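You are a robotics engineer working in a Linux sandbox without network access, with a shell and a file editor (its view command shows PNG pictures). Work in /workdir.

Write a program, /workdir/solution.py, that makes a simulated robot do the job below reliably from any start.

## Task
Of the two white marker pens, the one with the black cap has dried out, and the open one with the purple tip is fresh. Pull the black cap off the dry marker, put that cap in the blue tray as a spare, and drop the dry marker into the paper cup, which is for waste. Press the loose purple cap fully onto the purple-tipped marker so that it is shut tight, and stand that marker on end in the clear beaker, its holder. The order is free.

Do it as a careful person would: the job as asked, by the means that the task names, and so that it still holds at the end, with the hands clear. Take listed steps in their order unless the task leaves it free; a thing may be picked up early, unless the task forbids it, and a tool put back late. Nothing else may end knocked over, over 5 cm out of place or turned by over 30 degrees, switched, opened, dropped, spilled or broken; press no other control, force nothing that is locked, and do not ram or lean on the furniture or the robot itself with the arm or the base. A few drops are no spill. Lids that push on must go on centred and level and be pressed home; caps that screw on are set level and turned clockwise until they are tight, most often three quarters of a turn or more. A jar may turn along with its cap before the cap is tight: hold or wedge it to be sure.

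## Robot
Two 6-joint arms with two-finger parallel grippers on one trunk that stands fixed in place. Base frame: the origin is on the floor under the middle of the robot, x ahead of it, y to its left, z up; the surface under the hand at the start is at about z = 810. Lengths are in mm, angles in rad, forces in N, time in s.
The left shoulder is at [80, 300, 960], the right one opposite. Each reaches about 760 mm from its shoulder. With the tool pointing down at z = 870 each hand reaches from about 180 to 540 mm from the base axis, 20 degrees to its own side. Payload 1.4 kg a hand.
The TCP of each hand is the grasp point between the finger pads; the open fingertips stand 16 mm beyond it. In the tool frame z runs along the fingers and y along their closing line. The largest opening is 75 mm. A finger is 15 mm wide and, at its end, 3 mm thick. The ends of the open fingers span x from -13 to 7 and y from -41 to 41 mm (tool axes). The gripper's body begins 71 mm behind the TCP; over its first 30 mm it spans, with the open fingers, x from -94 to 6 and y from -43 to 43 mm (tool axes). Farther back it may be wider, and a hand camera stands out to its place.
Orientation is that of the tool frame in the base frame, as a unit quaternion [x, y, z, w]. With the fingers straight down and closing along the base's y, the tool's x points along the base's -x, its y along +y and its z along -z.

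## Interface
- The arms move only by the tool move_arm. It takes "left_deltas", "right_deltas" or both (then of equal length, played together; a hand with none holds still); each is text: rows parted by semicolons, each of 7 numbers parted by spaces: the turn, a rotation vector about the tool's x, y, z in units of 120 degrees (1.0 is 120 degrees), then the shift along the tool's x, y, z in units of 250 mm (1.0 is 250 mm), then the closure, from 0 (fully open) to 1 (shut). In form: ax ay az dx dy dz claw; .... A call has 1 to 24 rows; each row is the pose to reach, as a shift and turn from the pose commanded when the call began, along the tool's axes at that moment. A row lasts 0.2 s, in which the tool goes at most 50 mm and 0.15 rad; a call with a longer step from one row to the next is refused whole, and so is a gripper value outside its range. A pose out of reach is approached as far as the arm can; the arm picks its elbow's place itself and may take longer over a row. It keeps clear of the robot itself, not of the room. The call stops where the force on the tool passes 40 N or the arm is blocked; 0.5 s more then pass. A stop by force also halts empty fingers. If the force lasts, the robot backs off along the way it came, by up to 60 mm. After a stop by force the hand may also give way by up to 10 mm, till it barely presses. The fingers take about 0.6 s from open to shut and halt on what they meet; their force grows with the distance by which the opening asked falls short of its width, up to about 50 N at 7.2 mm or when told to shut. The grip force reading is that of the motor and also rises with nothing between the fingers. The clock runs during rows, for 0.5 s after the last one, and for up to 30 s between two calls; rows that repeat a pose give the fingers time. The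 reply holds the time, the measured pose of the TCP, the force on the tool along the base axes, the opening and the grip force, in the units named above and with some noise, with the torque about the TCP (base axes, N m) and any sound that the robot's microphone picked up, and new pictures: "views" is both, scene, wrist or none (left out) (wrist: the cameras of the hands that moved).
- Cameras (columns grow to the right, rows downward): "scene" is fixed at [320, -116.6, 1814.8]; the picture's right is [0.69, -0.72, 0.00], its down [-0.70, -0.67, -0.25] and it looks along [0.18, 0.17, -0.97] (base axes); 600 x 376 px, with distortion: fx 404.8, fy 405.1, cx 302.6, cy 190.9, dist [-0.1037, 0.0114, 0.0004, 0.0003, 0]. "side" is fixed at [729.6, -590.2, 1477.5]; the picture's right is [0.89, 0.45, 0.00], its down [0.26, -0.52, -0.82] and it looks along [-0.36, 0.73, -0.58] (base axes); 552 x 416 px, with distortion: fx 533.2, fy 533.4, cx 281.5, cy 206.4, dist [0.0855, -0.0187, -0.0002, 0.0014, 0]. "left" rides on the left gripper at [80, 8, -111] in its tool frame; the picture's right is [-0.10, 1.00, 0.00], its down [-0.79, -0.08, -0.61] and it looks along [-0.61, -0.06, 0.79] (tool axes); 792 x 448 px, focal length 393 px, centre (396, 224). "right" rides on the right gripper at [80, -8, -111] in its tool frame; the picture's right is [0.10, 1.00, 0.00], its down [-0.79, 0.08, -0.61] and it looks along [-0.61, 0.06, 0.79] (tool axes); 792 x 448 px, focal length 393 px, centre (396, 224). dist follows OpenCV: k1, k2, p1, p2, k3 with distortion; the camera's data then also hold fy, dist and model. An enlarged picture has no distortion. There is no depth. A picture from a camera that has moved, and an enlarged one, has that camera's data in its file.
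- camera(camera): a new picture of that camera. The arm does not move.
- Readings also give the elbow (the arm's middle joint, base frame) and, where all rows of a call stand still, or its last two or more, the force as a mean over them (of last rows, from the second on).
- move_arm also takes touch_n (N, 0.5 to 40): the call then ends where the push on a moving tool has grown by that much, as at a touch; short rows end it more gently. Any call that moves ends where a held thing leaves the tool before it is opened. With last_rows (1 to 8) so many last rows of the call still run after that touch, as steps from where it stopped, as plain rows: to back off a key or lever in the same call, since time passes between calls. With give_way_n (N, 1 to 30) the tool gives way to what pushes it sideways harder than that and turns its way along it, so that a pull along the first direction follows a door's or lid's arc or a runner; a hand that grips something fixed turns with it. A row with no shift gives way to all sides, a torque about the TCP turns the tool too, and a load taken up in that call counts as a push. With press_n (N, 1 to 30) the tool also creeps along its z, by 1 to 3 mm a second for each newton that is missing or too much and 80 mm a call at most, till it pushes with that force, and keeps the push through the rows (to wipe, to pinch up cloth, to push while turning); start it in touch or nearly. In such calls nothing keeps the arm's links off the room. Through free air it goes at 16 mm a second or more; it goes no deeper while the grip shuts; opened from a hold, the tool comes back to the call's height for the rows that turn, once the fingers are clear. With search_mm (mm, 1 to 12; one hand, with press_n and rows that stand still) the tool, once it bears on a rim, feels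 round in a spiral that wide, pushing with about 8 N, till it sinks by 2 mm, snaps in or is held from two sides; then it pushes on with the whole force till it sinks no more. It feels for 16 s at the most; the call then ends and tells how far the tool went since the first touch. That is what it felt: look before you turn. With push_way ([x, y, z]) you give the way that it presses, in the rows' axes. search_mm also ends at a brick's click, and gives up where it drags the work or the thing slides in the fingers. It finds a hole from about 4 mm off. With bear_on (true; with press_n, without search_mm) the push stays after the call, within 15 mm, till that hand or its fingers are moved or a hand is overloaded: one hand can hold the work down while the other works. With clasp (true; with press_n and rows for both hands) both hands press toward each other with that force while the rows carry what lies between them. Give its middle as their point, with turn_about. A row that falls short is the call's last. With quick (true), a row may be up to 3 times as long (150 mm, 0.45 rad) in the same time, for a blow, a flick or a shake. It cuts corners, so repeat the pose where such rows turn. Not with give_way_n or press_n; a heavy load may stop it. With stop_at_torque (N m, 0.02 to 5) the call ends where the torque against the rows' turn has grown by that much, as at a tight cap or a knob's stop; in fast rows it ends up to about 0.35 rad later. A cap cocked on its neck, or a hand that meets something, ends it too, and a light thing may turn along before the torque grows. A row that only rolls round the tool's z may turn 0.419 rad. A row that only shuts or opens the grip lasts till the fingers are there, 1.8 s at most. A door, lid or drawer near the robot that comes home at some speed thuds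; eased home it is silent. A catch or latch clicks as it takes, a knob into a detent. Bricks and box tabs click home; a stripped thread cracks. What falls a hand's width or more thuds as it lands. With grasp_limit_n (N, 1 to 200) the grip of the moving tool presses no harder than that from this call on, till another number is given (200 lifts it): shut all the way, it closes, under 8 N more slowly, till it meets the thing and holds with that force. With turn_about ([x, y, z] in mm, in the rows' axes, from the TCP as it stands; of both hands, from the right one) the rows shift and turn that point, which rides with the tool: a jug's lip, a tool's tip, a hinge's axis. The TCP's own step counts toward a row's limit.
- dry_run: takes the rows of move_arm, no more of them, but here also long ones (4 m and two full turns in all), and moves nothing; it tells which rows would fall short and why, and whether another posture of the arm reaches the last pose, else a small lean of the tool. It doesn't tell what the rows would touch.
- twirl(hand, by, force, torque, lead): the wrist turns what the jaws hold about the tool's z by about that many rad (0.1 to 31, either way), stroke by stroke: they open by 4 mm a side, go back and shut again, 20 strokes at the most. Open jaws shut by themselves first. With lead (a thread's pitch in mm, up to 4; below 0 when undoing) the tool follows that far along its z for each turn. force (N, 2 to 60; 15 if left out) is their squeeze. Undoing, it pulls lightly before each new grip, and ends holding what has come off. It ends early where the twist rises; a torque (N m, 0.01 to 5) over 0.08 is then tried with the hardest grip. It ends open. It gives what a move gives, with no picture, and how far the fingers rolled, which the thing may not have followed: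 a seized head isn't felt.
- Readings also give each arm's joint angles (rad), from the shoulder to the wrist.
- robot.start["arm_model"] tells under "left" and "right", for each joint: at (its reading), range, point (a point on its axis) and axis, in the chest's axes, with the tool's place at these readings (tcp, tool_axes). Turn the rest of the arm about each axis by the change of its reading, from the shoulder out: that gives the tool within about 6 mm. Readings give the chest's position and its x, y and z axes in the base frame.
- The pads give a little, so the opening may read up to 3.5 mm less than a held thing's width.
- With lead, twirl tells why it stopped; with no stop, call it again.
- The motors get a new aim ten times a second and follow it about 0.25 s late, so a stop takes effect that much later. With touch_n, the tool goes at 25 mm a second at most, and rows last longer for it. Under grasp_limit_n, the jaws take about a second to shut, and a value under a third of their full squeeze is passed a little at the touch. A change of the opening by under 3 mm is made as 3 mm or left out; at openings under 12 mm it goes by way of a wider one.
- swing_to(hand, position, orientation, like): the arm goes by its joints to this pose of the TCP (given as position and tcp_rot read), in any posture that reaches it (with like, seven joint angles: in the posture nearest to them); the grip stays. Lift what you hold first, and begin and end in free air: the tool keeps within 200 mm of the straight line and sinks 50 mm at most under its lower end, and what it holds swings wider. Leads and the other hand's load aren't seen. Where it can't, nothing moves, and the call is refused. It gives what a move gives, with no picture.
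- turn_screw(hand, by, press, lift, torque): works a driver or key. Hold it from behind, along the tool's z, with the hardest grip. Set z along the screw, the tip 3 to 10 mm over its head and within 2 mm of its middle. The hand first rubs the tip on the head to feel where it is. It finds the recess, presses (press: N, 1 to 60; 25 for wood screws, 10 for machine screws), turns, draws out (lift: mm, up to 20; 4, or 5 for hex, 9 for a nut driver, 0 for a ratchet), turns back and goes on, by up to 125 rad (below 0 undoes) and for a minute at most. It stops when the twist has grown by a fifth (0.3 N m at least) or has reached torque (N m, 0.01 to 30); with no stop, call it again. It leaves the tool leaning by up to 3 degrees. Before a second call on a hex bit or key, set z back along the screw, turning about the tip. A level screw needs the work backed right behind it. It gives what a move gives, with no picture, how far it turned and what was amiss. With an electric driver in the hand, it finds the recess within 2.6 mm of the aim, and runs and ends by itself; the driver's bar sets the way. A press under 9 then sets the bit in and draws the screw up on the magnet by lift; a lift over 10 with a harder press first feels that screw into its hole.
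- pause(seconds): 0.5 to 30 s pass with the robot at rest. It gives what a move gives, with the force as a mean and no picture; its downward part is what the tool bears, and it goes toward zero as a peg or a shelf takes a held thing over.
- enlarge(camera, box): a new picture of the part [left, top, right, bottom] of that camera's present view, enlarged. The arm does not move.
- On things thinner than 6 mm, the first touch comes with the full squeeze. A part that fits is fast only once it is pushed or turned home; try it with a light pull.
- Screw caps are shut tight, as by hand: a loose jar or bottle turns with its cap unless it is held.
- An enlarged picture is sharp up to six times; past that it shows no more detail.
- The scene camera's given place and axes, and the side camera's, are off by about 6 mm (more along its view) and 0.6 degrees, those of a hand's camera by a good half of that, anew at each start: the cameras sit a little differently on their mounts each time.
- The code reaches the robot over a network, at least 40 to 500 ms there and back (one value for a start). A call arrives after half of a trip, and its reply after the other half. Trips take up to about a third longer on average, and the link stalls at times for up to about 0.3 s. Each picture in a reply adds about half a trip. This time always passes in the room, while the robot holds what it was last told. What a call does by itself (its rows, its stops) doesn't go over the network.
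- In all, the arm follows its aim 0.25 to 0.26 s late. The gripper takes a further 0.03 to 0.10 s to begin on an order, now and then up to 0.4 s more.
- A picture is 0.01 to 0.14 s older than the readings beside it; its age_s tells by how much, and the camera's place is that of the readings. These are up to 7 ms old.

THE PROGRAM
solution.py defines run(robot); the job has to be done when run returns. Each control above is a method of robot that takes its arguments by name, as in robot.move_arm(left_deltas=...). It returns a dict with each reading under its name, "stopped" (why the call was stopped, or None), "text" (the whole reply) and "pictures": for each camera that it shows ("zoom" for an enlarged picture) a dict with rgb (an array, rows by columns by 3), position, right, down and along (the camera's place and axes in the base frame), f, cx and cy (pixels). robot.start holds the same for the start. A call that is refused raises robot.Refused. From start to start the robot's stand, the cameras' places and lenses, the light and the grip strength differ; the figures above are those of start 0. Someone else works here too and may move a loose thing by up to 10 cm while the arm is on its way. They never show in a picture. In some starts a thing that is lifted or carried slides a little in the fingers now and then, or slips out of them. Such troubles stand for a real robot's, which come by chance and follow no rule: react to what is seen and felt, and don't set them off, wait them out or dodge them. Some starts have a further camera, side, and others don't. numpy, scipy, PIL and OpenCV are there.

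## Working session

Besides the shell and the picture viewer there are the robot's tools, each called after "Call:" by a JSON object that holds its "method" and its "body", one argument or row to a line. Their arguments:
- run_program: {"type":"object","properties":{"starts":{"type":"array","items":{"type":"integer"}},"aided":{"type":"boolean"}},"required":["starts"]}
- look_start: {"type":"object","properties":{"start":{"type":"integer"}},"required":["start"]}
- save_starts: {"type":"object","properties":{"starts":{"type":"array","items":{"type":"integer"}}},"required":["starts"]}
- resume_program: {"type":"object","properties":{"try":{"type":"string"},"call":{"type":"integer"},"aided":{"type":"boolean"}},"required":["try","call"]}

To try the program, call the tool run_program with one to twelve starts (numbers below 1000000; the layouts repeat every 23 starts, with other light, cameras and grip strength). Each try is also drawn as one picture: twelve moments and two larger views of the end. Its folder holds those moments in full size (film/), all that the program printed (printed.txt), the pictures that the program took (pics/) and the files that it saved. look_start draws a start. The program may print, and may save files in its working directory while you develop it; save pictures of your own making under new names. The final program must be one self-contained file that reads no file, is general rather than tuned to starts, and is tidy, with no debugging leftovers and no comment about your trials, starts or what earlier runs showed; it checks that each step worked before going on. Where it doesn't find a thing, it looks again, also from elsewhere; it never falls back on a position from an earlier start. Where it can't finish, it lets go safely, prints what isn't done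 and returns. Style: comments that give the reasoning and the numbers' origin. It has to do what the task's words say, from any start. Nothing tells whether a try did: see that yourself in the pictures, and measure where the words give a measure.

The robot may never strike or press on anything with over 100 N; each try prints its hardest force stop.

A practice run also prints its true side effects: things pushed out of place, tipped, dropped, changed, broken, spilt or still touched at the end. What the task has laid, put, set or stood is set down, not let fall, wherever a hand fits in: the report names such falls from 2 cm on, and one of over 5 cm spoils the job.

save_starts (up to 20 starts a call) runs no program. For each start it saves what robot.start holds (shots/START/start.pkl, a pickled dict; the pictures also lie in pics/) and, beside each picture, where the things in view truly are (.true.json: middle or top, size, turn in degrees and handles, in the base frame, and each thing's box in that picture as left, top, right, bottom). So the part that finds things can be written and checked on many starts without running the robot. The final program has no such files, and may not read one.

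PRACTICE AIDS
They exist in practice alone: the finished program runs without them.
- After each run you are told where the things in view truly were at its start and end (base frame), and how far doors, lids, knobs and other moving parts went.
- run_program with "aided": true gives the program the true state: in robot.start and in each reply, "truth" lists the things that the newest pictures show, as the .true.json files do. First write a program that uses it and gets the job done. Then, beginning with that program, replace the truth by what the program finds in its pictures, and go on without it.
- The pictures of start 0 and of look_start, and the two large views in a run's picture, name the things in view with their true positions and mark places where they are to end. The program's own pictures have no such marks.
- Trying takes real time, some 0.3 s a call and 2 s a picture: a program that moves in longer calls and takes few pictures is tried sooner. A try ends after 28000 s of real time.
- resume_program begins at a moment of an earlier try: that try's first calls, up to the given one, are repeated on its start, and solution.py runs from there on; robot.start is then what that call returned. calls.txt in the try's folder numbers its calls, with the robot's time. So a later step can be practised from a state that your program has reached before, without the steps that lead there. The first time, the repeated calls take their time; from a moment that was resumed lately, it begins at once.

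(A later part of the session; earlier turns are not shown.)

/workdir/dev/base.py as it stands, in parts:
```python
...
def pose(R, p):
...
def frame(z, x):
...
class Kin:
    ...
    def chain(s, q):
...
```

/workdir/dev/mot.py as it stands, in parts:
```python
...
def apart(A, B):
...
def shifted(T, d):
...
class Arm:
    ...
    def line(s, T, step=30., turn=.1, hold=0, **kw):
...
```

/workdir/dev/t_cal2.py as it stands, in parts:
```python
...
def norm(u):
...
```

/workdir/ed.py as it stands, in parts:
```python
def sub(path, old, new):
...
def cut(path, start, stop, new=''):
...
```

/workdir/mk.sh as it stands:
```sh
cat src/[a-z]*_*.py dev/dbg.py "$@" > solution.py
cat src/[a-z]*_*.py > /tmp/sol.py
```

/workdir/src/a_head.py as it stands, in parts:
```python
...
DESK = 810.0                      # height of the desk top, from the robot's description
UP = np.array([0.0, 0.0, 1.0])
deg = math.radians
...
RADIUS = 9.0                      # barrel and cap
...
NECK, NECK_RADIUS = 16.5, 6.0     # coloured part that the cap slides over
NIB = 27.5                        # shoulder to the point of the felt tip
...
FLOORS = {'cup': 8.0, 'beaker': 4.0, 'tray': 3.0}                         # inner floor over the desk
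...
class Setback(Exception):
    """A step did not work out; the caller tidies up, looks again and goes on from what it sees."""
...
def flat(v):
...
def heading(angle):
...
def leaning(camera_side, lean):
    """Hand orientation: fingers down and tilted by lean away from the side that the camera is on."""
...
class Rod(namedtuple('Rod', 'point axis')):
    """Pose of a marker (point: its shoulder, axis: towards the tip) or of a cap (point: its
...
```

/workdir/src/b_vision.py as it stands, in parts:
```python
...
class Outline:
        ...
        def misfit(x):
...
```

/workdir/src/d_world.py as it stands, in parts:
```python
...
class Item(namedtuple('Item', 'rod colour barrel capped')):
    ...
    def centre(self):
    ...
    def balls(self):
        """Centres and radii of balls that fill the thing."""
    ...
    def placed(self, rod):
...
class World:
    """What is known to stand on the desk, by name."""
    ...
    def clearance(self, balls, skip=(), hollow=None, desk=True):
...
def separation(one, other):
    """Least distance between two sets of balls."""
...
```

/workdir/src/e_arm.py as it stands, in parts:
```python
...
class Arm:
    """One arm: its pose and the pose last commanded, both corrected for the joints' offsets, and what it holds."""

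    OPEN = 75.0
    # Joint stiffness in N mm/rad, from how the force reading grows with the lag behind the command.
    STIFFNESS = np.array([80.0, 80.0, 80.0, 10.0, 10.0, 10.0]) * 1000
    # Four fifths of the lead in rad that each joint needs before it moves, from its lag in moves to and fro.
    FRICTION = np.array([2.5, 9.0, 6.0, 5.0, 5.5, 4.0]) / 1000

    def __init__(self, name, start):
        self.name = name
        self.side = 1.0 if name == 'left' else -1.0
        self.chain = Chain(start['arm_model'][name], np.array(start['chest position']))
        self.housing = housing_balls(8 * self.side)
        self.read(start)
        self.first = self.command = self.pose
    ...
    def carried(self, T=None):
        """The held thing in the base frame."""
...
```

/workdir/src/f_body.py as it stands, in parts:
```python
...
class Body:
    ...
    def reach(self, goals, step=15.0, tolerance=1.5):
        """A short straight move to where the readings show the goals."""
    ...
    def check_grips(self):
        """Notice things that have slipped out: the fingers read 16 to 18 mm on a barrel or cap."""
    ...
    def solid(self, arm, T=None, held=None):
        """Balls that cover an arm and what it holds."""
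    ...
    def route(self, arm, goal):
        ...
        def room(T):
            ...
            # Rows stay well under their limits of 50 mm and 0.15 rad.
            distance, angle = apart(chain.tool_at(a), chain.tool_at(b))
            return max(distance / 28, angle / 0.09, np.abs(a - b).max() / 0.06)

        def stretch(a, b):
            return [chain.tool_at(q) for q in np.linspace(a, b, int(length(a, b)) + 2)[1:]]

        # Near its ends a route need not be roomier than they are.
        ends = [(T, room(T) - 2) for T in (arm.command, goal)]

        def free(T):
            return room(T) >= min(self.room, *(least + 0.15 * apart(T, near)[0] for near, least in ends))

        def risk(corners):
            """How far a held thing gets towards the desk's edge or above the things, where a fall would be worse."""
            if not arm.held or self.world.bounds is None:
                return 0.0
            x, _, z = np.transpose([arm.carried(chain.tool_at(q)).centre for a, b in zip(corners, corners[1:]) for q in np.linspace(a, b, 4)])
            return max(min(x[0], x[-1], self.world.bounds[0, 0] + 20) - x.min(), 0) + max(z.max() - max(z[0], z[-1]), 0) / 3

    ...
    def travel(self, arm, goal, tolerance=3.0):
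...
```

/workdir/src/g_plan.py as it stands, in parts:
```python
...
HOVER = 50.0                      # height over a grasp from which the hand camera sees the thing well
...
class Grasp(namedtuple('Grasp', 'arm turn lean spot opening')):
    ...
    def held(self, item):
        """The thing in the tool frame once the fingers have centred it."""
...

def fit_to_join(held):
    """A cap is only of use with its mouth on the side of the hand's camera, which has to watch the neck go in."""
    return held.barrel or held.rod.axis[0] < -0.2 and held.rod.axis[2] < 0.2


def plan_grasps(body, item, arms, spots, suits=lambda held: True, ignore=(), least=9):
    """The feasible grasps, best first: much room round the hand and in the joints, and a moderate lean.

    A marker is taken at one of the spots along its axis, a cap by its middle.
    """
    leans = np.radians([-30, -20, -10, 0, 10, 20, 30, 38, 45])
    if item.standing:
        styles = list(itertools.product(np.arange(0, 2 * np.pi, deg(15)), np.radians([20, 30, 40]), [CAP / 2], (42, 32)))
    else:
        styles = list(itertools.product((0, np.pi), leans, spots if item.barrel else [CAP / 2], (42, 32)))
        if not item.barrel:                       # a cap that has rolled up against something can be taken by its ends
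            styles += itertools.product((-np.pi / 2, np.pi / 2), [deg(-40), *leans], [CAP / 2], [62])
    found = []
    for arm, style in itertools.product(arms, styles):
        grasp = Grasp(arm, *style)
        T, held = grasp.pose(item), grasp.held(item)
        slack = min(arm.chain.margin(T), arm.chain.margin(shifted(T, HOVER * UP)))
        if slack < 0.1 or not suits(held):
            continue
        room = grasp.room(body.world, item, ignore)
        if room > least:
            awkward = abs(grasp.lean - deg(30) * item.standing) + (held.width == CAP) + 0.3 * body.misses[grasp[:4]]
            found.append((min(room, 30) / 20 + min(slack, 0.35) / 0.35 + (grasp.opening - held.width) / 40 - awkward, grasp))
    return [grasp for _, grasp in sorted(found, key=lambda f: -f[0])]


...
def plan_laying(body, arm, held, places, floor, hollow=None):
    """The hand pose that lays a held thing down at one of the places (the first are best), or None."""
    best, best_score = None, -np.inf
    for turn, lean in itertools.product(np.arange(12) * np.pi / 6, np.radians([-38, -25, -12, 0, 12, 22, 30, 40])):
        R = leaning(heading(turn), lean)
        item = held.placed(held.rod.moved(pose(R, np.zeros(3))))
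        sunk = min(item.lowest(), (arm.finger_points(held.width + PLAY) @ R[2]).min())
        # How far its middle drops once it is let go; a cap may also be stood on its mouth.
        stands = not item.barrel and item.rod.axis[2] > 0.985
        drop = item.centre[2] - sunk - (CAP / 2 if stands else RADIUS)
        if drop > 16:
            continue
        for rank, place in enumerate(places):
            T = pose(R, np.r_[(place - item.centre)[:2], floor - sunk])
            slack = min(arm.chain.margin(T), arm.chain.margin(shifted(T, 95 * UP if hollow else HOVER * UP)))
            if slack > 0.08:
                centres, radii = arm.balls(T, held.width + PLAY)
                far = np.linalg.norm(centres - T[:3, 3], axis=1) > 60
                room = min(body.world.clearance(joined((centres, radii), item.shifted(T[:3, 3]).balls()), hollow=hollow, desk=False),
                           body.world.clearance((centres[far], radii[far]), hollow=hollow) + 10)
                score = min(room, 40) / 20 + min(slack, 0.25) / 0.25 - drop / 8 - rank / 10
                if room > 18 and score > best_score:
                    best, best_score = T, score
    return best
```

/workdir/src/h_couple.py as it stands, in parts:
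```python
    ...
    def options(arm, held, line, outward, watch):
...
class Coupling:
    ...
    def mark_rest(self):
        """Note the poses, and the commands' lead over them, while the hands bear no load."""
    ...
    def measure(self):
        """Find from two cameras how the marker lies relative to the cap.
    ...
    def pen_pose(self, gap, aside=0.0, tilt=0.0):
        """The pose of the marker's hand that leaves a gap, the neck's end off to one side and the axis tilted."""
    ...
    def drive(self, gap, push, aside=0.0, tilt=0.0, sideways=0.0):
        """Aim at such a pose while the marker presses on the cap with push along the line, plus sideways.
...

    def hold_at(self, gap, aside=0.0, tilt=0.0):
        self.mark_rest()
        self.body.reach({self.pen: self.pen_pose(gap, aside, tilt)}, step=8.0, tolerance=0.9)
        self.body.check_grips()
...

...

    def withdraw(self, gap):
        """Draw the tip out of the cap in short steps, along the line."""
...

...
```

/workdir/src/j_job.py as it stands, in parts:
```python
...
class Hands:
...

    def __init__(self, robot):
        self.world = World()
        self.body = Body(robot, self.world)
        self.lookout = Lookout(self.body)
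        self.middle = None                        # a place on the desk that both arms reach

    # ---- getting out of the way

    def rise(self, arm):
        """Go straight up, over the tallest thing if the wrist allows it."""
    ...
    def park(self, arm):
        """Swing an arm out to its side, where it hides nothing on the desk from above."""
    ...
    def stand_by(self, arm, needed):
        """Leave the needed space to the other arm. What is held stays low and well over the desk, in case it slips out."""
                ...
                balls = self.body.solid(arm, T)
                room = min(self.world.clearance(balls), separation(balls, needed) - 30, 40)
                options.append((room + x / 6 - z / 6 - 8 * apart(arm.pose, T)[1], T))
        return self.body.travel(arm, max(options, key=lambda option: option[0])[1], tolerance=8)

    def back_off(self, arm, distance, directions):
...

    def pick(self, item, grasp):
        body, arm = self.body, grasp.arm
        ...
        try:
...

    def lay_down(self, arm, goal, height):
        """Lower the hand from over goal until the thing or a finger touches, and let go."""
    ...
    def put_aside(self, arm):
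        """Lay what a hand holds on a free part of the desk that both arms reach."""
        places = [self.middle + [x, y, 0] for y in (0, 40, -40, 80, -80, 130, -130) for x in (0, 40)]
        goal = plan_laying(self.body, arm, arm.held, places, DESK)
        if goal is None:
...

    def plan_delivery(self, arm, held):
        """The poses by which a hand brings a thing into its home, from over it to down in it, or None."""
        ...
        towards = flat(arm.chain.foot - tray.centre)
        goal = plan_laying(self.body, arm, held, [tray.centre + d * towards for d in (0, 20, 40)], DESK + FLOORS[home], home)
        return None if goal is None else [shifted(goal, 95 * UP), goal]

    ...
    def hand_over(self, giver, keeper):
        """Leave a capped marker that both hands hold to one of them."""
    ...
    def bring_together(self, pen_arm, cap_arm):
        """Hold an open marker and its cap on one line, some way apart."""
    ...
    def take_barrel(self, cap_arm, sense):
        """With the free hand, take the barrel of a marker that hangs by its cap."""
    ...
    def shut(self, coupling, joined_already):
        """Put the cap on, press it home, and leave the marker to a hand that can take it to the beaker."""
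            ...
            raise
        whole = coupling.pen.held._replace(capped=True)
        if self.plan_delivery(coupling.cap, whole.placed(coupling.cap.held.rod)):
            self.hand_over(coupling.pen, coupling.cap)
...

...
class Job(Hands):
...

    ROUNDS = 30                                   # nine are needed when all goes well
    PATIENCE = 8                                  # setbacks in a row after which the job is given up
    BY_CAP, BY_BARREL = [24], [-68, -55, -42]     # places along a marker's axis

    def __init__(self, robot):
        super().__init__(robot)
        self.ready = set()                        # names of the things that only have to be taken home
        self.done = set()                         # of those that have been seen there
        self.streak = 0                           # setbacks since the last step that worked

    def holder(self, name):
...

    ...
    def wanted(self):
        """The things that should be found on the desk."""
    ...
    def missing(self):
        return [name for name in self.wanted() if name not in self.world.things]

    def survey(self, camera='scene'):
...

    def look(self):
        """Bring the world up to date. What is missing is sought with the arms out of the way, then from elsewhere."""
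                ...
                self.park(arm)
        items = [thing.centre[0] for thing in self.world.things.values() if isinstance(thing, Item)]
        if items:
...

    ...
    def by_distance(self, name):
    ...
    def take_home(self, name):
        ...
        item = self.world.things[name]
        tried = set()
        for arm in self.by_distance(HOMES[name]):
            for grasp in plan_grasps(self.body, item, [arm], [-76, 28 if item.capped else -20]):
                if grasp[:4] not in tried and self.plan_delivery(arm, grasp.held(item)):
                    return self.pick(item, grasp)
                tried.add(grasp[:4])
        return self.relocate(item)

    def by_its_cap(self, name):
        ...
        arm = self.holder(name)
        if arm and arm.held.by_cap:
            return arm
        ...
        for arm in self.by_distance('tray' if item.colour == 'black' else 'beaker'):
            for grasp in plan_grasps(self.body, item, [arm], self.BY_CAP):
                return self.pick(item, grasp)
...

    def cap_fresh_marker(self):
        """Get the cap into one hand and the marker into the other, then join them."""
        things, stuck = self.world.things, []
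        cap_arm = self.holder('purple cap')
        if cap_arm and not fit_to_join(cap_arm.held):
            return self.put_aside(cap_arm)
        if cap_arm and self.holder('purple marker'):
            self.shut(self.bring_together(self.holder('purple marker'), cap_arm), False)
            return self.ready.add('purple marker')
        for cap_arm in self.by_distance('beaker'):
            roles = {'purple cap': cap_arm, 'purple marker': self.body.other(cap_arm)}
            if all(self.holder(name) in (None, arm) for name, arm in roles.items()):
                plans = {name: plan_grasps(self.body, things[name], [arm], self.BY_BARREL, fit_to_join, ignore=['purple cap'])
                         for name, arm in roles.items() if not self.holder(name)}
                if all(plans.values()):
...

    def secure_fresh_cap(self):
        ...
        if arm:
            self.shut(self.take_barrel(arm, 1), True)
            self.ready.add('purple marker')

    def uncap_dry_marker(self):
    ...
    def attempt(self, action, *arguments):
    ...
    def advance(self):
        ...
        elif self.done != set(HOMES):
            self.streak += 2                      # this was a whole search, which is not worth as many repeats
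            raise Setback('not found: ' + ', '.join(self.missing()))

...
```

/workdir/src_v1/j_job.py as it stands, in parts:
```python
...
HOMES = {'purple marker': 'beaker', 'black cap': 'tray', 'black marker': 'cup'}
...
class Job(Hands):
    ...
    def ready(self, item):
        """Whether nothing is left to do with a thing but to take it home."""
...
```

```bash
cd /workdir && cat > /tmp/e4.py <<'EOF'
from ed import *
sub('e', '''    # Four fifths of the lead in rad that each joint needs before it moves, from its lag in moves to and fro.
    FRICTION = np.array([2.5, 9.0, 6.0, 5.0, 5.5, 4.0]) / 1000''', '''    # The lead in rad that each joint needs before it moves: a little less than its lag in moves to and fro.
    FRICTION = np.array([2.8, 11.5, 7.0, 5.5, 6.0, 4.5]) / 1000''')
sub('f', '''        ends = [(T, room(T) - 2) for T in (arm.command, goal)]
''', '''        ends = [(T, room(T) - 2) for T in (arm.command, goal)]
        if room(goal) < 1:
            raise Setback(f'no room for the {arm.name} arm where it is wanted')
''')
cut('g', 'def fit_to_join(held):', 'def plan_grasps(', '''def fit_to_meet(held):
    """Whether a thing is held so that the two hands can work on it together."""
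    along, _, outward = held.rod.axis
    if not held.barrel:                           # the hand's camera has to watch the neck go into the mouth
        return along < -0.2 and outward < 0.2
    # The end that the other hand comes to must not slope back towards this one's body.
    return held.by_cap and outward < 0.4 if held.capped else outward > -0.2


''')
sub('g', '''    """The hand pose that lays a held thing down at one of the places (the first are best), or None."""
    best, best_score = None, -np.inf
''', '''    """Hand poses that lay a held thing down at one of the places: one for each heading of the hand, the best first."""
    best = {}
''')
sub('g', '''                if room > 18 and score > best_score:
                    best, best_score = T, score
    return best
''', '''                if room > 18 and (turn not in best or score > best[turn][0]):
                    best[turn] = score, T
    return [T for _, T in sorted(best.values(), key=lambda pair: -pair[0])]
''')
cut('h', '    def hold_at(self', '    def withdraw(self', '''    def approach(self, gap, aside, tilt, tolerance=0.9):
        """Move the marker to such a pose while it touches nothing."""
        self.mark_rest()
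        self.body.reach({self.pen: self.pen_pose(gap, aside, tilt)}, step=8.0, tolerance=tolerance)
        self.body.check_grips()

    def line_up(self, gap, aside, tilt):
        """Approach and measure in turn; tells whether the pose was reached, at least roughly."""
        for _ in range(3):
            self.approach(gap, aside, tilt)
            self.measure()
            miss = np.linalg.norm(self.misfit()[1] - aside)
            if miss < 2.0 or gap < NIB and miss > RADIUS - 2:         # the latter: the tip is beside the cap
                break
        return miss < 4.5

    def slide_in(self, leading, aside, tilt):
        """Dip the neck's leading edge into the mouth, slide it to the wall, straighten up and push lightly."""
        self.approach(NECK + 2, aside, tilt)
        self.mark_rest()
        self.drive(NECK - 0.5, 0, aside, tilt)
        self.drive(NECK - 1.5, 2, aside, tilt)
        for slide in (1.5, 3.0):
            gap = self.drive(NECK - 3, 2.5, 0.0, tilt, slide * leading)
        for share in (0.6, 0.3, 0.0):
            gap = self.drive(max(gap - 1, 7), 3, 0.0, share * tilt, 3 * share * leading)
        return self.drive(max(gap - 1, 0), 4) < 5

    def enter(self, turn):
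        """Try to get the neck into the cap, from one side; tells whether it went in.

        The fit is far closer than the arms can aim. So the neck comes in tilted by 8 degrees, which lets
        its leading edge dip into the mouth; slid sideways, that edge meets the wall where the two are centred.
        """
        e1, e2, _ = frame(self.line.axis, UP).T
        leading = math.cos(turn) * e1 + math.sin(turn) * e2
        aside, tilt = -1.8 * leading, -0.14 * leading
        tip_centred = (NECK - NIB) * tilt         # the felt tip has to pass the mouth first
        if self.line_up(NIB + 8, tip_centred, tilt):
            self.approach(NIB - 2, tip_centred, tilt, tolerance=3)
            if self.line_up(NECK + 5, aside, tilt) and self.slide_in(leading, aside, tilt):
                return True
        self.withdraw(NIB + 8)
        self.measure()
        return False

''')
# ---- job
sub('j', '''        self.middle = None                        # a place on the desk that both arms reach
''', '''        self.middle = None                        # a place on the desk that both arms reach
        self.ready = set()                        # names of the things that only have to be taken home
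''')
sub('j', '''        self.ready = set()                        # names of the things that only have to be taken home
        self.done = set()                         # of those that have been seen there
''', '''        self.done = set()                         # names of the things that have been seen in their homes
        self.lost = set()                         # of those that a whole search has not found
''')
sub('j', '''    BY_CAP, BY_BARREL = [24], [-68, -55, -42]     # places along a marker's axis
''', '')
sub('j', '''    def __init__(self, robot):
        self.world = World()''', '''    BY_CAP, BY_BARREL = [24], [-68, -55, -42]     # places along a marker's axis

    def __init__(self, robot):
        self.world = World()''')
sub('j', "ROUNDS = 30 ", "ROUNDS = 40 ")
sub('j', '''                room = min(self.world.clearance(balls), separation(balls, needed) - 30, 40)
                options.append((room + x / 6 - z / 6 - 8 * apart(arm.pose, T)[1], T))
        return self.body.travel(arm, max(options, key=lambda option: option[0])[1], tolerance=8)
''', '''                room = self.world.clearance(balls)
                if room > 25:
                    options.append((min(room, separation(balls, needed) - 30, 40) + (x - z) / 6 - 8 * apart(arm.pose, T)[1], T))
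        if not options:
            raise Setback(f'no place for the {arm.name} arm to wait')
        return self.body.travel(arm, max(options, key=lambda option: option[0])[1], tolerance=8)
''')
sub('j', '''    def pick(self, item, grasp):''', '''    def grasps_for(self, item, arm):
        """The grasps that suit what is to be done with a thing next, best first."""
        if item.name in self.ready:               # a marker by either end, so that the other reaches into the vessel
            return plan_grasps(self.body, item, [arm], [-76, 28 if item.capped else -20])
        if item.capped:
            return plan_grasps(self.body, item, [arm], self.BY_CAP, fit_to_meet)
        return plan_grasps(self.body, item, [arm], self.BY_BARREL, fit_to_meet, ignore=['purple cap'])     # taken before it

    def pick(self, item, grasp):''')
cut('j', "        goal = plan_laying(self.body, arm, arm.held, places, DESK)", "    def plan_delivery", '''        goals = plan_laying(self.body, arm, arm.held, places, DESK)
        other = self.body.other(arm)
        if not goals:
            if not (arm.held.barrel and arm.held.by_cap) or other.held:
                raise Setback(f'no place to lay the {arm.held.name}')
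            self.take_barrel(arm, 1)              # held end on, it can't be laid flat
            return self.hand_over(arm, other)

        def laid(T):
            item = arm.carried(T)
            axis = UP if item.standing else flat(item.rod.axis)
            return item.placed(Rod(np.r_[item.rod.point[:2], DESK + RADIUS * (not item.standing)], axis))

        # It should come to lie so that either hand has a few ways to take it again.
        goal = max(goals, key=lambda T: sum(len(self.grasps_for(laid(T), taker)[:4]) for taker in self.body.arms))
        item = laid(goal)
        self.stand_by(other, arm.balls(goal))
        self.body.travel(arm, shifted(goal, HOVER * UP))
        self.lay_down(arm, goal, HOVER + 10)
        self.world.things[item.name] = item
        return self.park(arm)

''')
sub('j', '''        goal = plan_laying(self.body, arm, held, [tray.centre + d * towards for d in (0, 20, 40)], DESK + FLOORS[home], home)
        return None if goal is None else [shifted(goal, 95 * UP), goal]''', '''        goals = plan_laying(self.body, arm, held, [tray.centre + d * towards for d in (0, 20, 40)], DESK + FLOORS[home], home)
        return [shifted(goals[0], 95 * UP), goals[0]] if goals else None''')
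sub('j', '''        whole = coupling.pen.held._replace(capped=True)
''', '''        self.ready.add('purple marker')
        whole = coupling.pen.held._replace(capped=True)
''')
sub('j', '''        tried = set()
        for arm in self.by_distance(HOMES[name]):
            for grasp in plan_grasps(self.body, item, [arm], [-76, 28 if item.capped else -20]):
                if grasp[:4] not in tried and self.plan_delivery(arm, grasp.held(item)):
                    return self.pick(item, grasp)
                tried.add(grasp[:4])
''', '''        for arm in self.by_distance(HOMES[name]):
            for grasp in self.grasps_for(item, arm):
                if self.plan_delivery(arm, grasp.held(item)):
                    return self.pick(item, grasp)
''')
sub('j', "        if arm and arm.held.by_cap:", "        if arm and fit_to_meet(arm.held):")
sub('j', "for grasp in plan_grasps(self.body, item, [arm], self.BY_CAP):", "for grasp in self.grasps_for(item, arm):")
cut('j', "        things, stuck = self.world.things, []", "        for cap_arm in self.by_distance('beaker'):", '''        things, stuck = self.world.things, []
        for arm in self.body.arms:
            if arm.held and not fit_to_meet(arm.held):
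                return self.put_aside(arm)
        if self.holder('purple cap') and self.holder('purple marker'):
            return self.shut(self.bring_together(self.holder('purple marker'), self.holder('purple cap')), False)
''')
sub('j', '''                plans = {name: plan_grasps(self.body, things[name], [arm], self.BY_BARREL, fit_to_join, ignore=['purple cap'])
                         for name, arm in roles.items() if not self.holder(name)}''', '''                plans = {name: self.grasps_for(things[name], arm) for name, arm in roles.items() if not self.holder(name)}''')
sub('j', '''            self.shut(self.take_barrel(arm, 1), True)
            self.ready.add('purple marker')
''', '''            self.shut(self.take_barrel(arm, 1), True)
''')
sub('j', "        return [name for name in self.wanted() if name not in self.world.things]\n", "        return {name for name in self.wanted() if name not in self.world.things}\n")
cut('j', "    def look(self):", "        items = [thing.centre[0]", '''    def clear_view(self, arm):
        if not arm.held and arm.pose[0, 3] > 250:
            self.rise(arm)
        self.stand_by(arm, self.body.solid(arm))

    def peer(self, arm, turn):
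        """Survey the desk with a hand's camera from high up."""
        out = heading(arm.side * turn)
        self.body.travel(arm, pose(leaning(-out, deg(25)), np.r_[(arm.chain.foot + 330 * out)[:2], 1020]), 20)
        self.survey(arm.name)
        self.park(arm)

    def searches(self):
        """Ever wider searches, one for each item that is drawn: with the arms out of the way, then from elsewhere."""
        for loaded in (False, True):
            arms = [arm for arm in self.body.arms if bool(arm.held) == loaded]
            for arm in arms:
                self.attempt(self.clear_view, arm)
            yield arms and self.survey()
        if 'side' in self.body.cameras:
            yield self.survey('side')
        for arm, turn in itertools.product(self.body.arms, np.radians([0, -35, 25])):
            if not arm.held:
                yield self.attempt(self.peer, arm, turn)

    def look(self):
        """Bring the world up to date, and search for what is missing."""
        if self.missing() <= self.lost:
            self.survey()
        if self.missing() - self.lost:
            for _ in self.searches():
                if self.missing() <= self.lost:
                    break
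        self.lost = self.missing()
''')
sub('j', '''            self.streak += 2                      # this was a whole search, which is not worth as many repeats
''', '''            self.lost.clear()
            self.streak += 2                      # whole searches are not worth as many repeats
''')
EOF
python /tmp/e4.py && sh mk.sh && python -c "
import sys; sys.path.insert(0,'/tmp'); import sol" && sed -n '/    def recover/,$p' src/j_job.py
```

```text
    def recover(self):
        """After a setback: forget what has slipped out, and get clear of whatever a hand may touch."""
        for arm in self.body.arms:
            if arm.held and arm.gap < 11:
                arm.held = None
            if apart(arm.pose, arm.command)[0] > 15:
                self.body.resync(arm)
            if self.world.clearance(self.body.solid(arm)) < 10:
                self.rise(arm)
        for arm in self.body.arms:
            if arm.held and arm.held.barrel:
                self.locate_held(arm)

    def attempt(self, action, *arguments):
        try:
            action(*arguments)
        except Setback as setback:
            print('Setback:', setback)
            return False
        return True

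    def advance(self):
        self.look()
        if self.done == set(HOMES):               # see that it all still holds, now that the hands are clear
            self.done.clear()
            self.look()
        choices = list(self.choices())
        if choices:                               # a step that has failed twice in a row gives way to the next
            choices[self.streak // 2 % len(choices)]()
        elif self.done != set(HOMES):
            self.lost.clear()
            self.streak += 2                      # whole searches are not worth as many repeats
            raise Setback('not found: ' + ', '.join(self.missing()))

    def work(self):
        for arm in self.body.arms:
            self.attempt(self.rise, arm)
            self.attempt(self.park, arm)
        self.attempt(self.calibrate)
        for _ in range(self.ROUNDS):
            if self.done == set(HOMES) or self.streak >= self.PATIENCE:
                break
            self.streak = 0 if self.attempt(self.advance) else self.streak + 1
            if self.streak:
                self.attempt(self.recover)
        for arm in self.body.arms:
            if arm.held and not self.attempt(self.put_aside, arm):
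                self.attempt(self.body.lower, arm, 200)
                self.attempt(self.let_go, arm, [UP])
            self.attempt(self.park, arm)
        for name, home in HOMES.items():
            print(f'The {name} is in the {home}.' if name in self.done else f'NOT DONE: the {name} is not seen in the {home}.')


def run(robot):
    Job(robot).work()
```

```bash
cd /workdir && ls && wc -l src/*.py && cat mk.sh && cat src/a_head.py src/e_arm.py
```

```text
dev
ed.py
mk.sh
mont.py
pics
runs
shots
solution.py
src
src_v1
src_v2
src_v3
start0
tr.sh
tr2.sh
trace.txt
v
   133 src/a_head.py
   283 src/b_vision.py
   139 src/c_survey.py
   146 src/d_world.py
   209 src/e_arm.py
   210 src/f_body.py
   142 src/fz_calibrate.py
   144 src/g_plan.py
   238 src/h_couple.py
   148 src/i_lookout.py
   538 src/j_job.py
  2330 total
cat src/[a-z]*_*.py dev/dbg.py "$@" > solution.py
cat src/[a-z]*_*.py > /tmp/sol.py
"""Uncap and bin the dry marker, keep its cap, cap the fresh marker and stand it in the beaker.

Lengths are in mm, angles in rad, forces in N; places are in the base frame unless noted.
"""
import contextlib
import copy
import functools
import itertools
import math
from collections import Counter, namedtuple

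import cv2
import numpy as np
from scipy import ndimage
from scipy.spatial.distance import cdist
from scipy.spatial.transform import Rotation

DESK = 810.0                      # height of the desk top, from the robot's description
UP = np.array([0.0, 0.0, 1.0])
deg = math.radians

# Sizes of the things, measured in enlarged pictures.
RADIUS = 9.0                      # barrel and cap
BARREL = 90.5                     # white part, from the butt to the shoulder
NECK, NECK_RADIUS = 16.5, 6.0     # coloured part that the cap slides over
NIB = 27.5                        # shoulder to the point of the felt tip
CAP = 43.0
VESSELS = {'cup': (112.0, 44.0, 31.0), 'beaker': (130.0, 50.0, 50.0)}     # height, radius of rim and of foot
TRAY_HEIGHT = 70.0
FLOORS = {'cup': 8.0, 'beaker': 4.0, 'tray': 3.0}                         # inner floor over the desk
HOMES = {'purple marker': 'beaker', 'black cap': 'tray', 'black marker': 'cup'}


class Setback(Exception):
    """A step did not work out; the caller tidies up, looks again and goes on from what it sees."""


class Halted(Setback):
    """A move ended before its goal: by force, or at the end of the arm's reach."""


# ---------------------------------------------------------------- geometry

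def unit(v):
    v = np.asarray(v, float)
    return v / max(np.linalg.norm(v), 1e-9)


def flat(v):
    return unit([v[0], v[1], 0.0])


def heading(angle):
    return np.array([math.cos(angle), math.sin(angle), 0.0])


def angle_between(u, v):
    return math.acos(np.clip(unit(u) @ unit(v), -1, 1))


def rot(vector):
    return cv2.Rodrigues(np.asarray(vector, float))[0]


def rotvec(R):
    return Rotation.from_matrix(R).as_rotvec()


def frame(z, x):
    """Rotation whose third axis is z and whose first axis is as near to x as can be."""
    z = unit(z)
    x = unit(np.asarray(x, float) - np.dot(x, z) * z)
    return np.column_stack([x, np.cross(z, x), z])


def pose(R, p):
    T = np.eye(4)
    T[:3, :3], T[:3, 3] = R, p
    return T


def inverse(T):
    return pose(T[:3, :3].T, -T[:3, :3].T @ T[:3, 3])


def apply(T, points):
    return np.asarray(points, float) @ T[:3, :3].T + T[:3, 3]


def shifted(T, shift):
    return pose(T[:3, :3], T[:3, 3] + shift)


def apart(A, B):
    """Distance and angle between two poses."""
    return np.linalg.norm(A[:3, 3] - B[:3, 3]), np.linalg.norm(rotvec(A[:3, :3].T @ B[:3, :3]))


def between(A, B, t):
    turn = rotvec(A[:3, :3].T @ B[:3, :3])
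    return pose(A[:3, :3] @ rot(turn * t), A[:3, 3] + (B[:3, 3] - A[:3, 3]) * t)


def leaning(camera_side, lean):
    """Hand orientation: fingers down and tilted by lean away from the side that the camera is on."""
    h, c, s = flat(camera_side), math.cos(lean), math.sin(lean)
    return frame(-UP * c - h * s, h * c - UP * s)


class Rod(namedtuple('Rod', 'point axis')):
    """Pose of a marker (point: its shoulder, axis: towards the tip) or of a cap (point: its
    mouth, axis: towards the shut end). A cap that is home has the same Rod as its marker."""

    def at(self, s):
        return self.point + np.multiply.outer(s, self.axis)

    def moved(self, T):
        return Rod(apply(T, self.point), T[:3, :3] @ self.axis)

    def shifted(self, shift):
        return Rod(self.point + shift, self.axis)

    def reversed(self, s):
        """The same line from its other end, which lies s along the axis."""
        return Rod(self.at(s), -self.axis)


def hand_for(held, goal, closing):
    """Hand pose that brings a held Rod (tool frame) to goal, the fingers closing along closing."""
    R = frame(goal.axis, closing) @ frame(held.axis, [0, 1, 0]).T
    return pose(R, goal.point - R @ held.point)


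# ---------------------------------------------------------------- the arms

class Chain:
    """Closed-form kinematics of one arm, with the link sizes of its arm_model.

    Joints: base yaw, shoulder, elbow and wrist pitch in one upright plane, wrist yaw, roll.
    """

    def __init__(self, model, chest):
        base, shoulder, _, elbow, pitch, yaw, roll = np.array(model['point']) + chest
        axes = np.array(model['tool_axes'])
        tool = frame(axes[2], axes[0])
        centre = roll + tool[:, 2] * ((yaw - roll) @ tool[:, 2])      # where yaw and roll axes cross
        self.foot = np.array([base[0], base[1], shoulder[2]])
        self.offset = np.linalg.norm(shoulder - self.foot)
        self.upper, self.fore = np.linalg.norm(elbow - shoulder), np.linalg.norm(pitch - elbow)
        self.kink = angle_between(elbow - shoulder, pitch - elbow) - model['at'][3]
        self.link = np.linalg.norm(centre - pitch)
        self.tool = tool.T @ (np.array(model['tcp']) + chest - centre)
        limits = np.array(model['range'])[[0, 1, 3, 4, 5, 6]]
        limits[0] = -1.7, 1.7
        limits[2, 0] = 0.1 - self.kink            # stay on the bent side of the stretched elbow
        limits[4] -= np.pi / 2
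        self.low, self.high = limits.T
        self.offsets = np.zeros(6)                # the true joint angles less those that the motors read
        self.shift = np.zeros(3)                  # the foot's true place less the given one

    def joints(self, T, stretch=1.06):
        """Joint angles for a pose, None if it is out of reach; the ranges are not checked."""
        x, z = T[:3, 0], T[:3, 2]
        w = T[:3, 3] - T[:3, :3] @ self.tool - self.foot
        base = math.atan2(w[1], w[0])
        c, s = math.cos(base), math.sin(base)
        pitch = math.atan2(z[0] * c + z[1] * s, z[2]) % (2 * math.pi)
        yaw = math.asin(max(-1.0, min(1.0, z[1] * c - z[0] * s)))
        r = math.hypot(w[0], w[1]) - self.offset - self.link * math.sin(pitch)
        h = w[2] - self.link * math.cos(pitch)
        cosine = (r * r + h * h - self.upper ** 2 - self.fore ** 2) / (2 * self.upper * self.fore)
        if abs(cosine) >= stretch:                # a few mm beyond still count as stretched: the model is no more exact
            return None
        cosine = max(-1.0, min(1.0, cosine))
        bend = math.acos(cosine)
        shoulder = math.atan2(r, h) - math.atan2(self.fore * math.sin(bend), self.upper + self.fore * cosine)
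        n = np.array([math.cos(pitch) * c, math.cos(pitch) * s, -math.sin(pitch)])
        roll = math.atan2(-T[:3, 1] @ n, x @ n)
        return np.array([base, shoulder, bend - self.kink, pitch - shoulder - bend + self.kink, yaw, roll])

    def margin(self, T):
        """How far the joint that is nearest to an end of its range is from it."""
        return self.slack(self.joints(T))

    def slack(self, q):
        return -1.0 if q is None else min((q - self.offsets - self.low).min(), (self.high - q + self.offsets).min())

    def turned(self, T, change):
        """Where the tool goes from T if the joints turn by change."""
        q = self.joints(T, np.inf)
        return self.tool_at(q + change) @ inverse(self.tool_at(q)) @ T

    def true(self, T):
        return self.turned(shifted(T, self.shift), self.offsets)

    def as_read(self, T):
        return shifted(self.turned(T, -self.offsets), -self.shift)

    def tool_at(self, q):
        return self.links(q)[0]

    def links(self, q):
        """The tool's pose, and a point on each joint's axis with that axis."""
        out, side = heading(q[0]), heading(q[0] + math.pi / 2)

        def tilted(angle):
            return math.sin(angle) * out + math.cos(angle) * UP

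        pitch = q[1] + q[2] + q[3]
        shoulder = self.foot + self.offset * out
        elbow = shoulder + self.upper * tilted(q[1])
        wrist = elbow + self.fore * tilted(q[1] + q[2] + self.kink)
        centre = wrist + self.link * tilted(pitch)
        n = tilted(pitch + math.pi / 2)
        z = math.cos(q[4]) * tilted(pitch) + math.sin(q[4]) * side
        m = math.cos(q[4]) * side - math.sin(q[4]) * tilted(pitch)
        c, s = math.cos(q[5]), math.sin(q[5])
        R = np.column_stack([c * n + s * m, c * m - s * n, z])
        return (pose(R, centre + R @ self.tool), np.array([self.foot, shoulder, elbow, wrist, centre, centre]),
                np.array([UP, side, side, side, -n, z]))

    def jacobian(self, q, point):
        _, origins, axes = self.links(q)
        return np.vstack([np.cross(axes, point - origins).T, axes.T])


def finger_points(gap):
    """Points on both fingers (tool frame): wedges that widen from the tip, as pictures of the hand show."""
    points = []
    for z, left, thick in ((16, -6, 3), (8, -14, 4), (0, -22, 5), (-10, -31, 7), (-20, -41, 10),
                           (-30, -50, 15), (-40, -66, 21), (-50, -99, 28), (-62, -99, 28)):
        for x in np.linspace(left, 7, int((7 - left) / 12) + 2):
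            for y in (gap / 2 + thick, gap / 2 + 1)[:1 + (thick > 6)]:
                points += [(x, y, z), (x, -y, z)]
    return np.array(points)


def housing_balls(camera_y):
    """Balls (x, y, z, radius; tool frame) that cover the gripper's body, the wrist and the camera."""
    balls = [(x, y, -78, 13) for x in np.linspace(-85, -3, 6) for y in np.linspace(-33, 33, 5)]
    balls += [(-82, 0, -96, 20), (-44, 0, -105, 33), (-44, 0, -135, 33), (-44, 0, -172, 45)]
    balls += [(x, camera_y, -121, 8) for x in range(-10, 75, 12)] + [(88, camera_y, -119, 18)]
    return np.array(balls, float)


# The pose as it is sent to the robot, and the share of each joint's friction (-1 to 1) that this makes up for.
Aim = namedtuple('Aim', 'pose drag')


class Arm:
    """One arm: its pose and the pose last commanded, both corrected for the joints' offsets, and what it holds."""

    OPEN = 75.0
    # Joint stiffness in N mm/rad, from how the force reading grows with the lag behind the command.
    STIFFNESS = np.array([80.0, 80.0, 80.0, 10.0, 10.0, 10.0]) * 1000
    # The lead in rad that each joint needs before it moves: a little less than its lag in moves to and fro.
    FRICTION = np.array([2.8, 11.5, 7.0, 5.5, 6.0, 4.5]) / 1000

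    def __init__(self, name, start):
        self.name = name
        self.side = 1.0 if name == 'left' else -1.0
        self.chain = Chain(start['arm_model'][name], np.array(start['chest position']))
        self.housing = housing_balls(8 * self.side)
        self.read(start)
        self.first = self.command = self.pose
        self.aim = Aim(self.reading, np.zeros(6))
        self.opening = self.OPEN                  # asked for; 0 is a full squeeze
        self.held = None                          # an Item in the tool frame
        self.camera = start['pictures'][name]
        self.mount = inverse(self.pose) @ camera_pose(self.camera)
        self.fingers = {}

    def read(self, reply):
        if self.name + '_position' in reply:
            self.reading = pose(Rotation.from_quat(reply[self.name + '_tcp_rot']).as_matrix(), reply[self.name + '_position'])
            self.pose = self.chain.true(self.reading)
            self.gap = reply[self.name + '_finger_gap']
            self.readings = reply[self.name + '_joint angles']

    def adjust(self, offsets, shift, mount):
        chain, aim = self.chain, self.chain.as_read(self.command)
        chain.foot, chain.shift, chain.offsets, self.mount = chain.foot + shift - chain.shift, shift, offsets, mount
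        self.pose, self.command = chain.true(self.reading), chain.true(aim)

    def angles(self, T):
        q = self.chain.joints(T)
        if q is None:
            raise Setback(f'the {self.name} arm is overstretched')
        return q

    def aims(self, poses):
        """What to send so that the tool follows the poses: each joint leads by its friction in the way that it turns."""
        aims = [self.aim]
        angles = [self.chain.joints(T, np.inf) for T in [self.command, *poses]]
        for T, change in zip(poses, np.diff(angles, axis=0)):
            drag = np.clip(aims[-1].drag + change / 0.002, -1, 1)
            aims.append(Aim(self.chain.as_read(self.chain.turned(T, drag * self.FRICTION)), drag))
        return aims[1:]

    def rows(self, aims):
        lines = []
        for aim in aims:
            step = inverse(self.aim.pose) @ aim.pose
            row = np.r_[rotvec(step[:3, :3]) / deg(120), step[:3, 3] / 250, 1 - self.opening / self.OPEN]
            lines.append(' '.join(f'{v:.6f}' for v in row))
        return ';'.join(lines)

    def finger_points(self, gap=None):
        gap = round(self.gap if gap is None else gap)
        if gap not in self.fingers:
            self.fingers[gap] = finger_points(gap)
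        return self.fingers[gap]

    def balls(self, T, gap=None):
        """Centres and radii of balls that cover the fingers (these come first), the hand and the arm."""
        fingers = self.finger_points(gap)
        centres = apply(T, np.vstack([fingers, self.housing[:, :3]]))
        radii = np.r_[np.zeros(len(fingers)), self.housing[:, 3]]
        q = self.chain.joints(T)
        if q is not None:
            shoulder, elbow, wrist = self.chain.links(q)[1][1:4]
            centres = np.vstack([centres, np.linspace(wrist, elbow, 6), np.linspace(elbow, shoulder, 6)[1:3]])
            radii = np.r_[radii, np.full(8, 45.0)]
        return centres, radii

    def carried(self, T=None):
        """The held thing in the base frame."""
        return self.held.placed(self.held.rod.moved(self.pose if T is None else T))

    def believe(self, rod):
        """Take the held thing to lie at rod (base frame)."""
        self.held = self.held.placed(rod.moved(inverse(self.pose)))

    def eye(self, T=None):
        """The hand camera's data with the hand at T."""
        return mounted(self.camera, (self.pose if T is None else T) @ self.mount)

    def strained(self, q, point, force):
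        """The joint aims under which the soft joints, staying at q, push with force at point."""
        return q + self.chain.jacobian(q, point)[:3].T @ force / self.STIFFNESS
```

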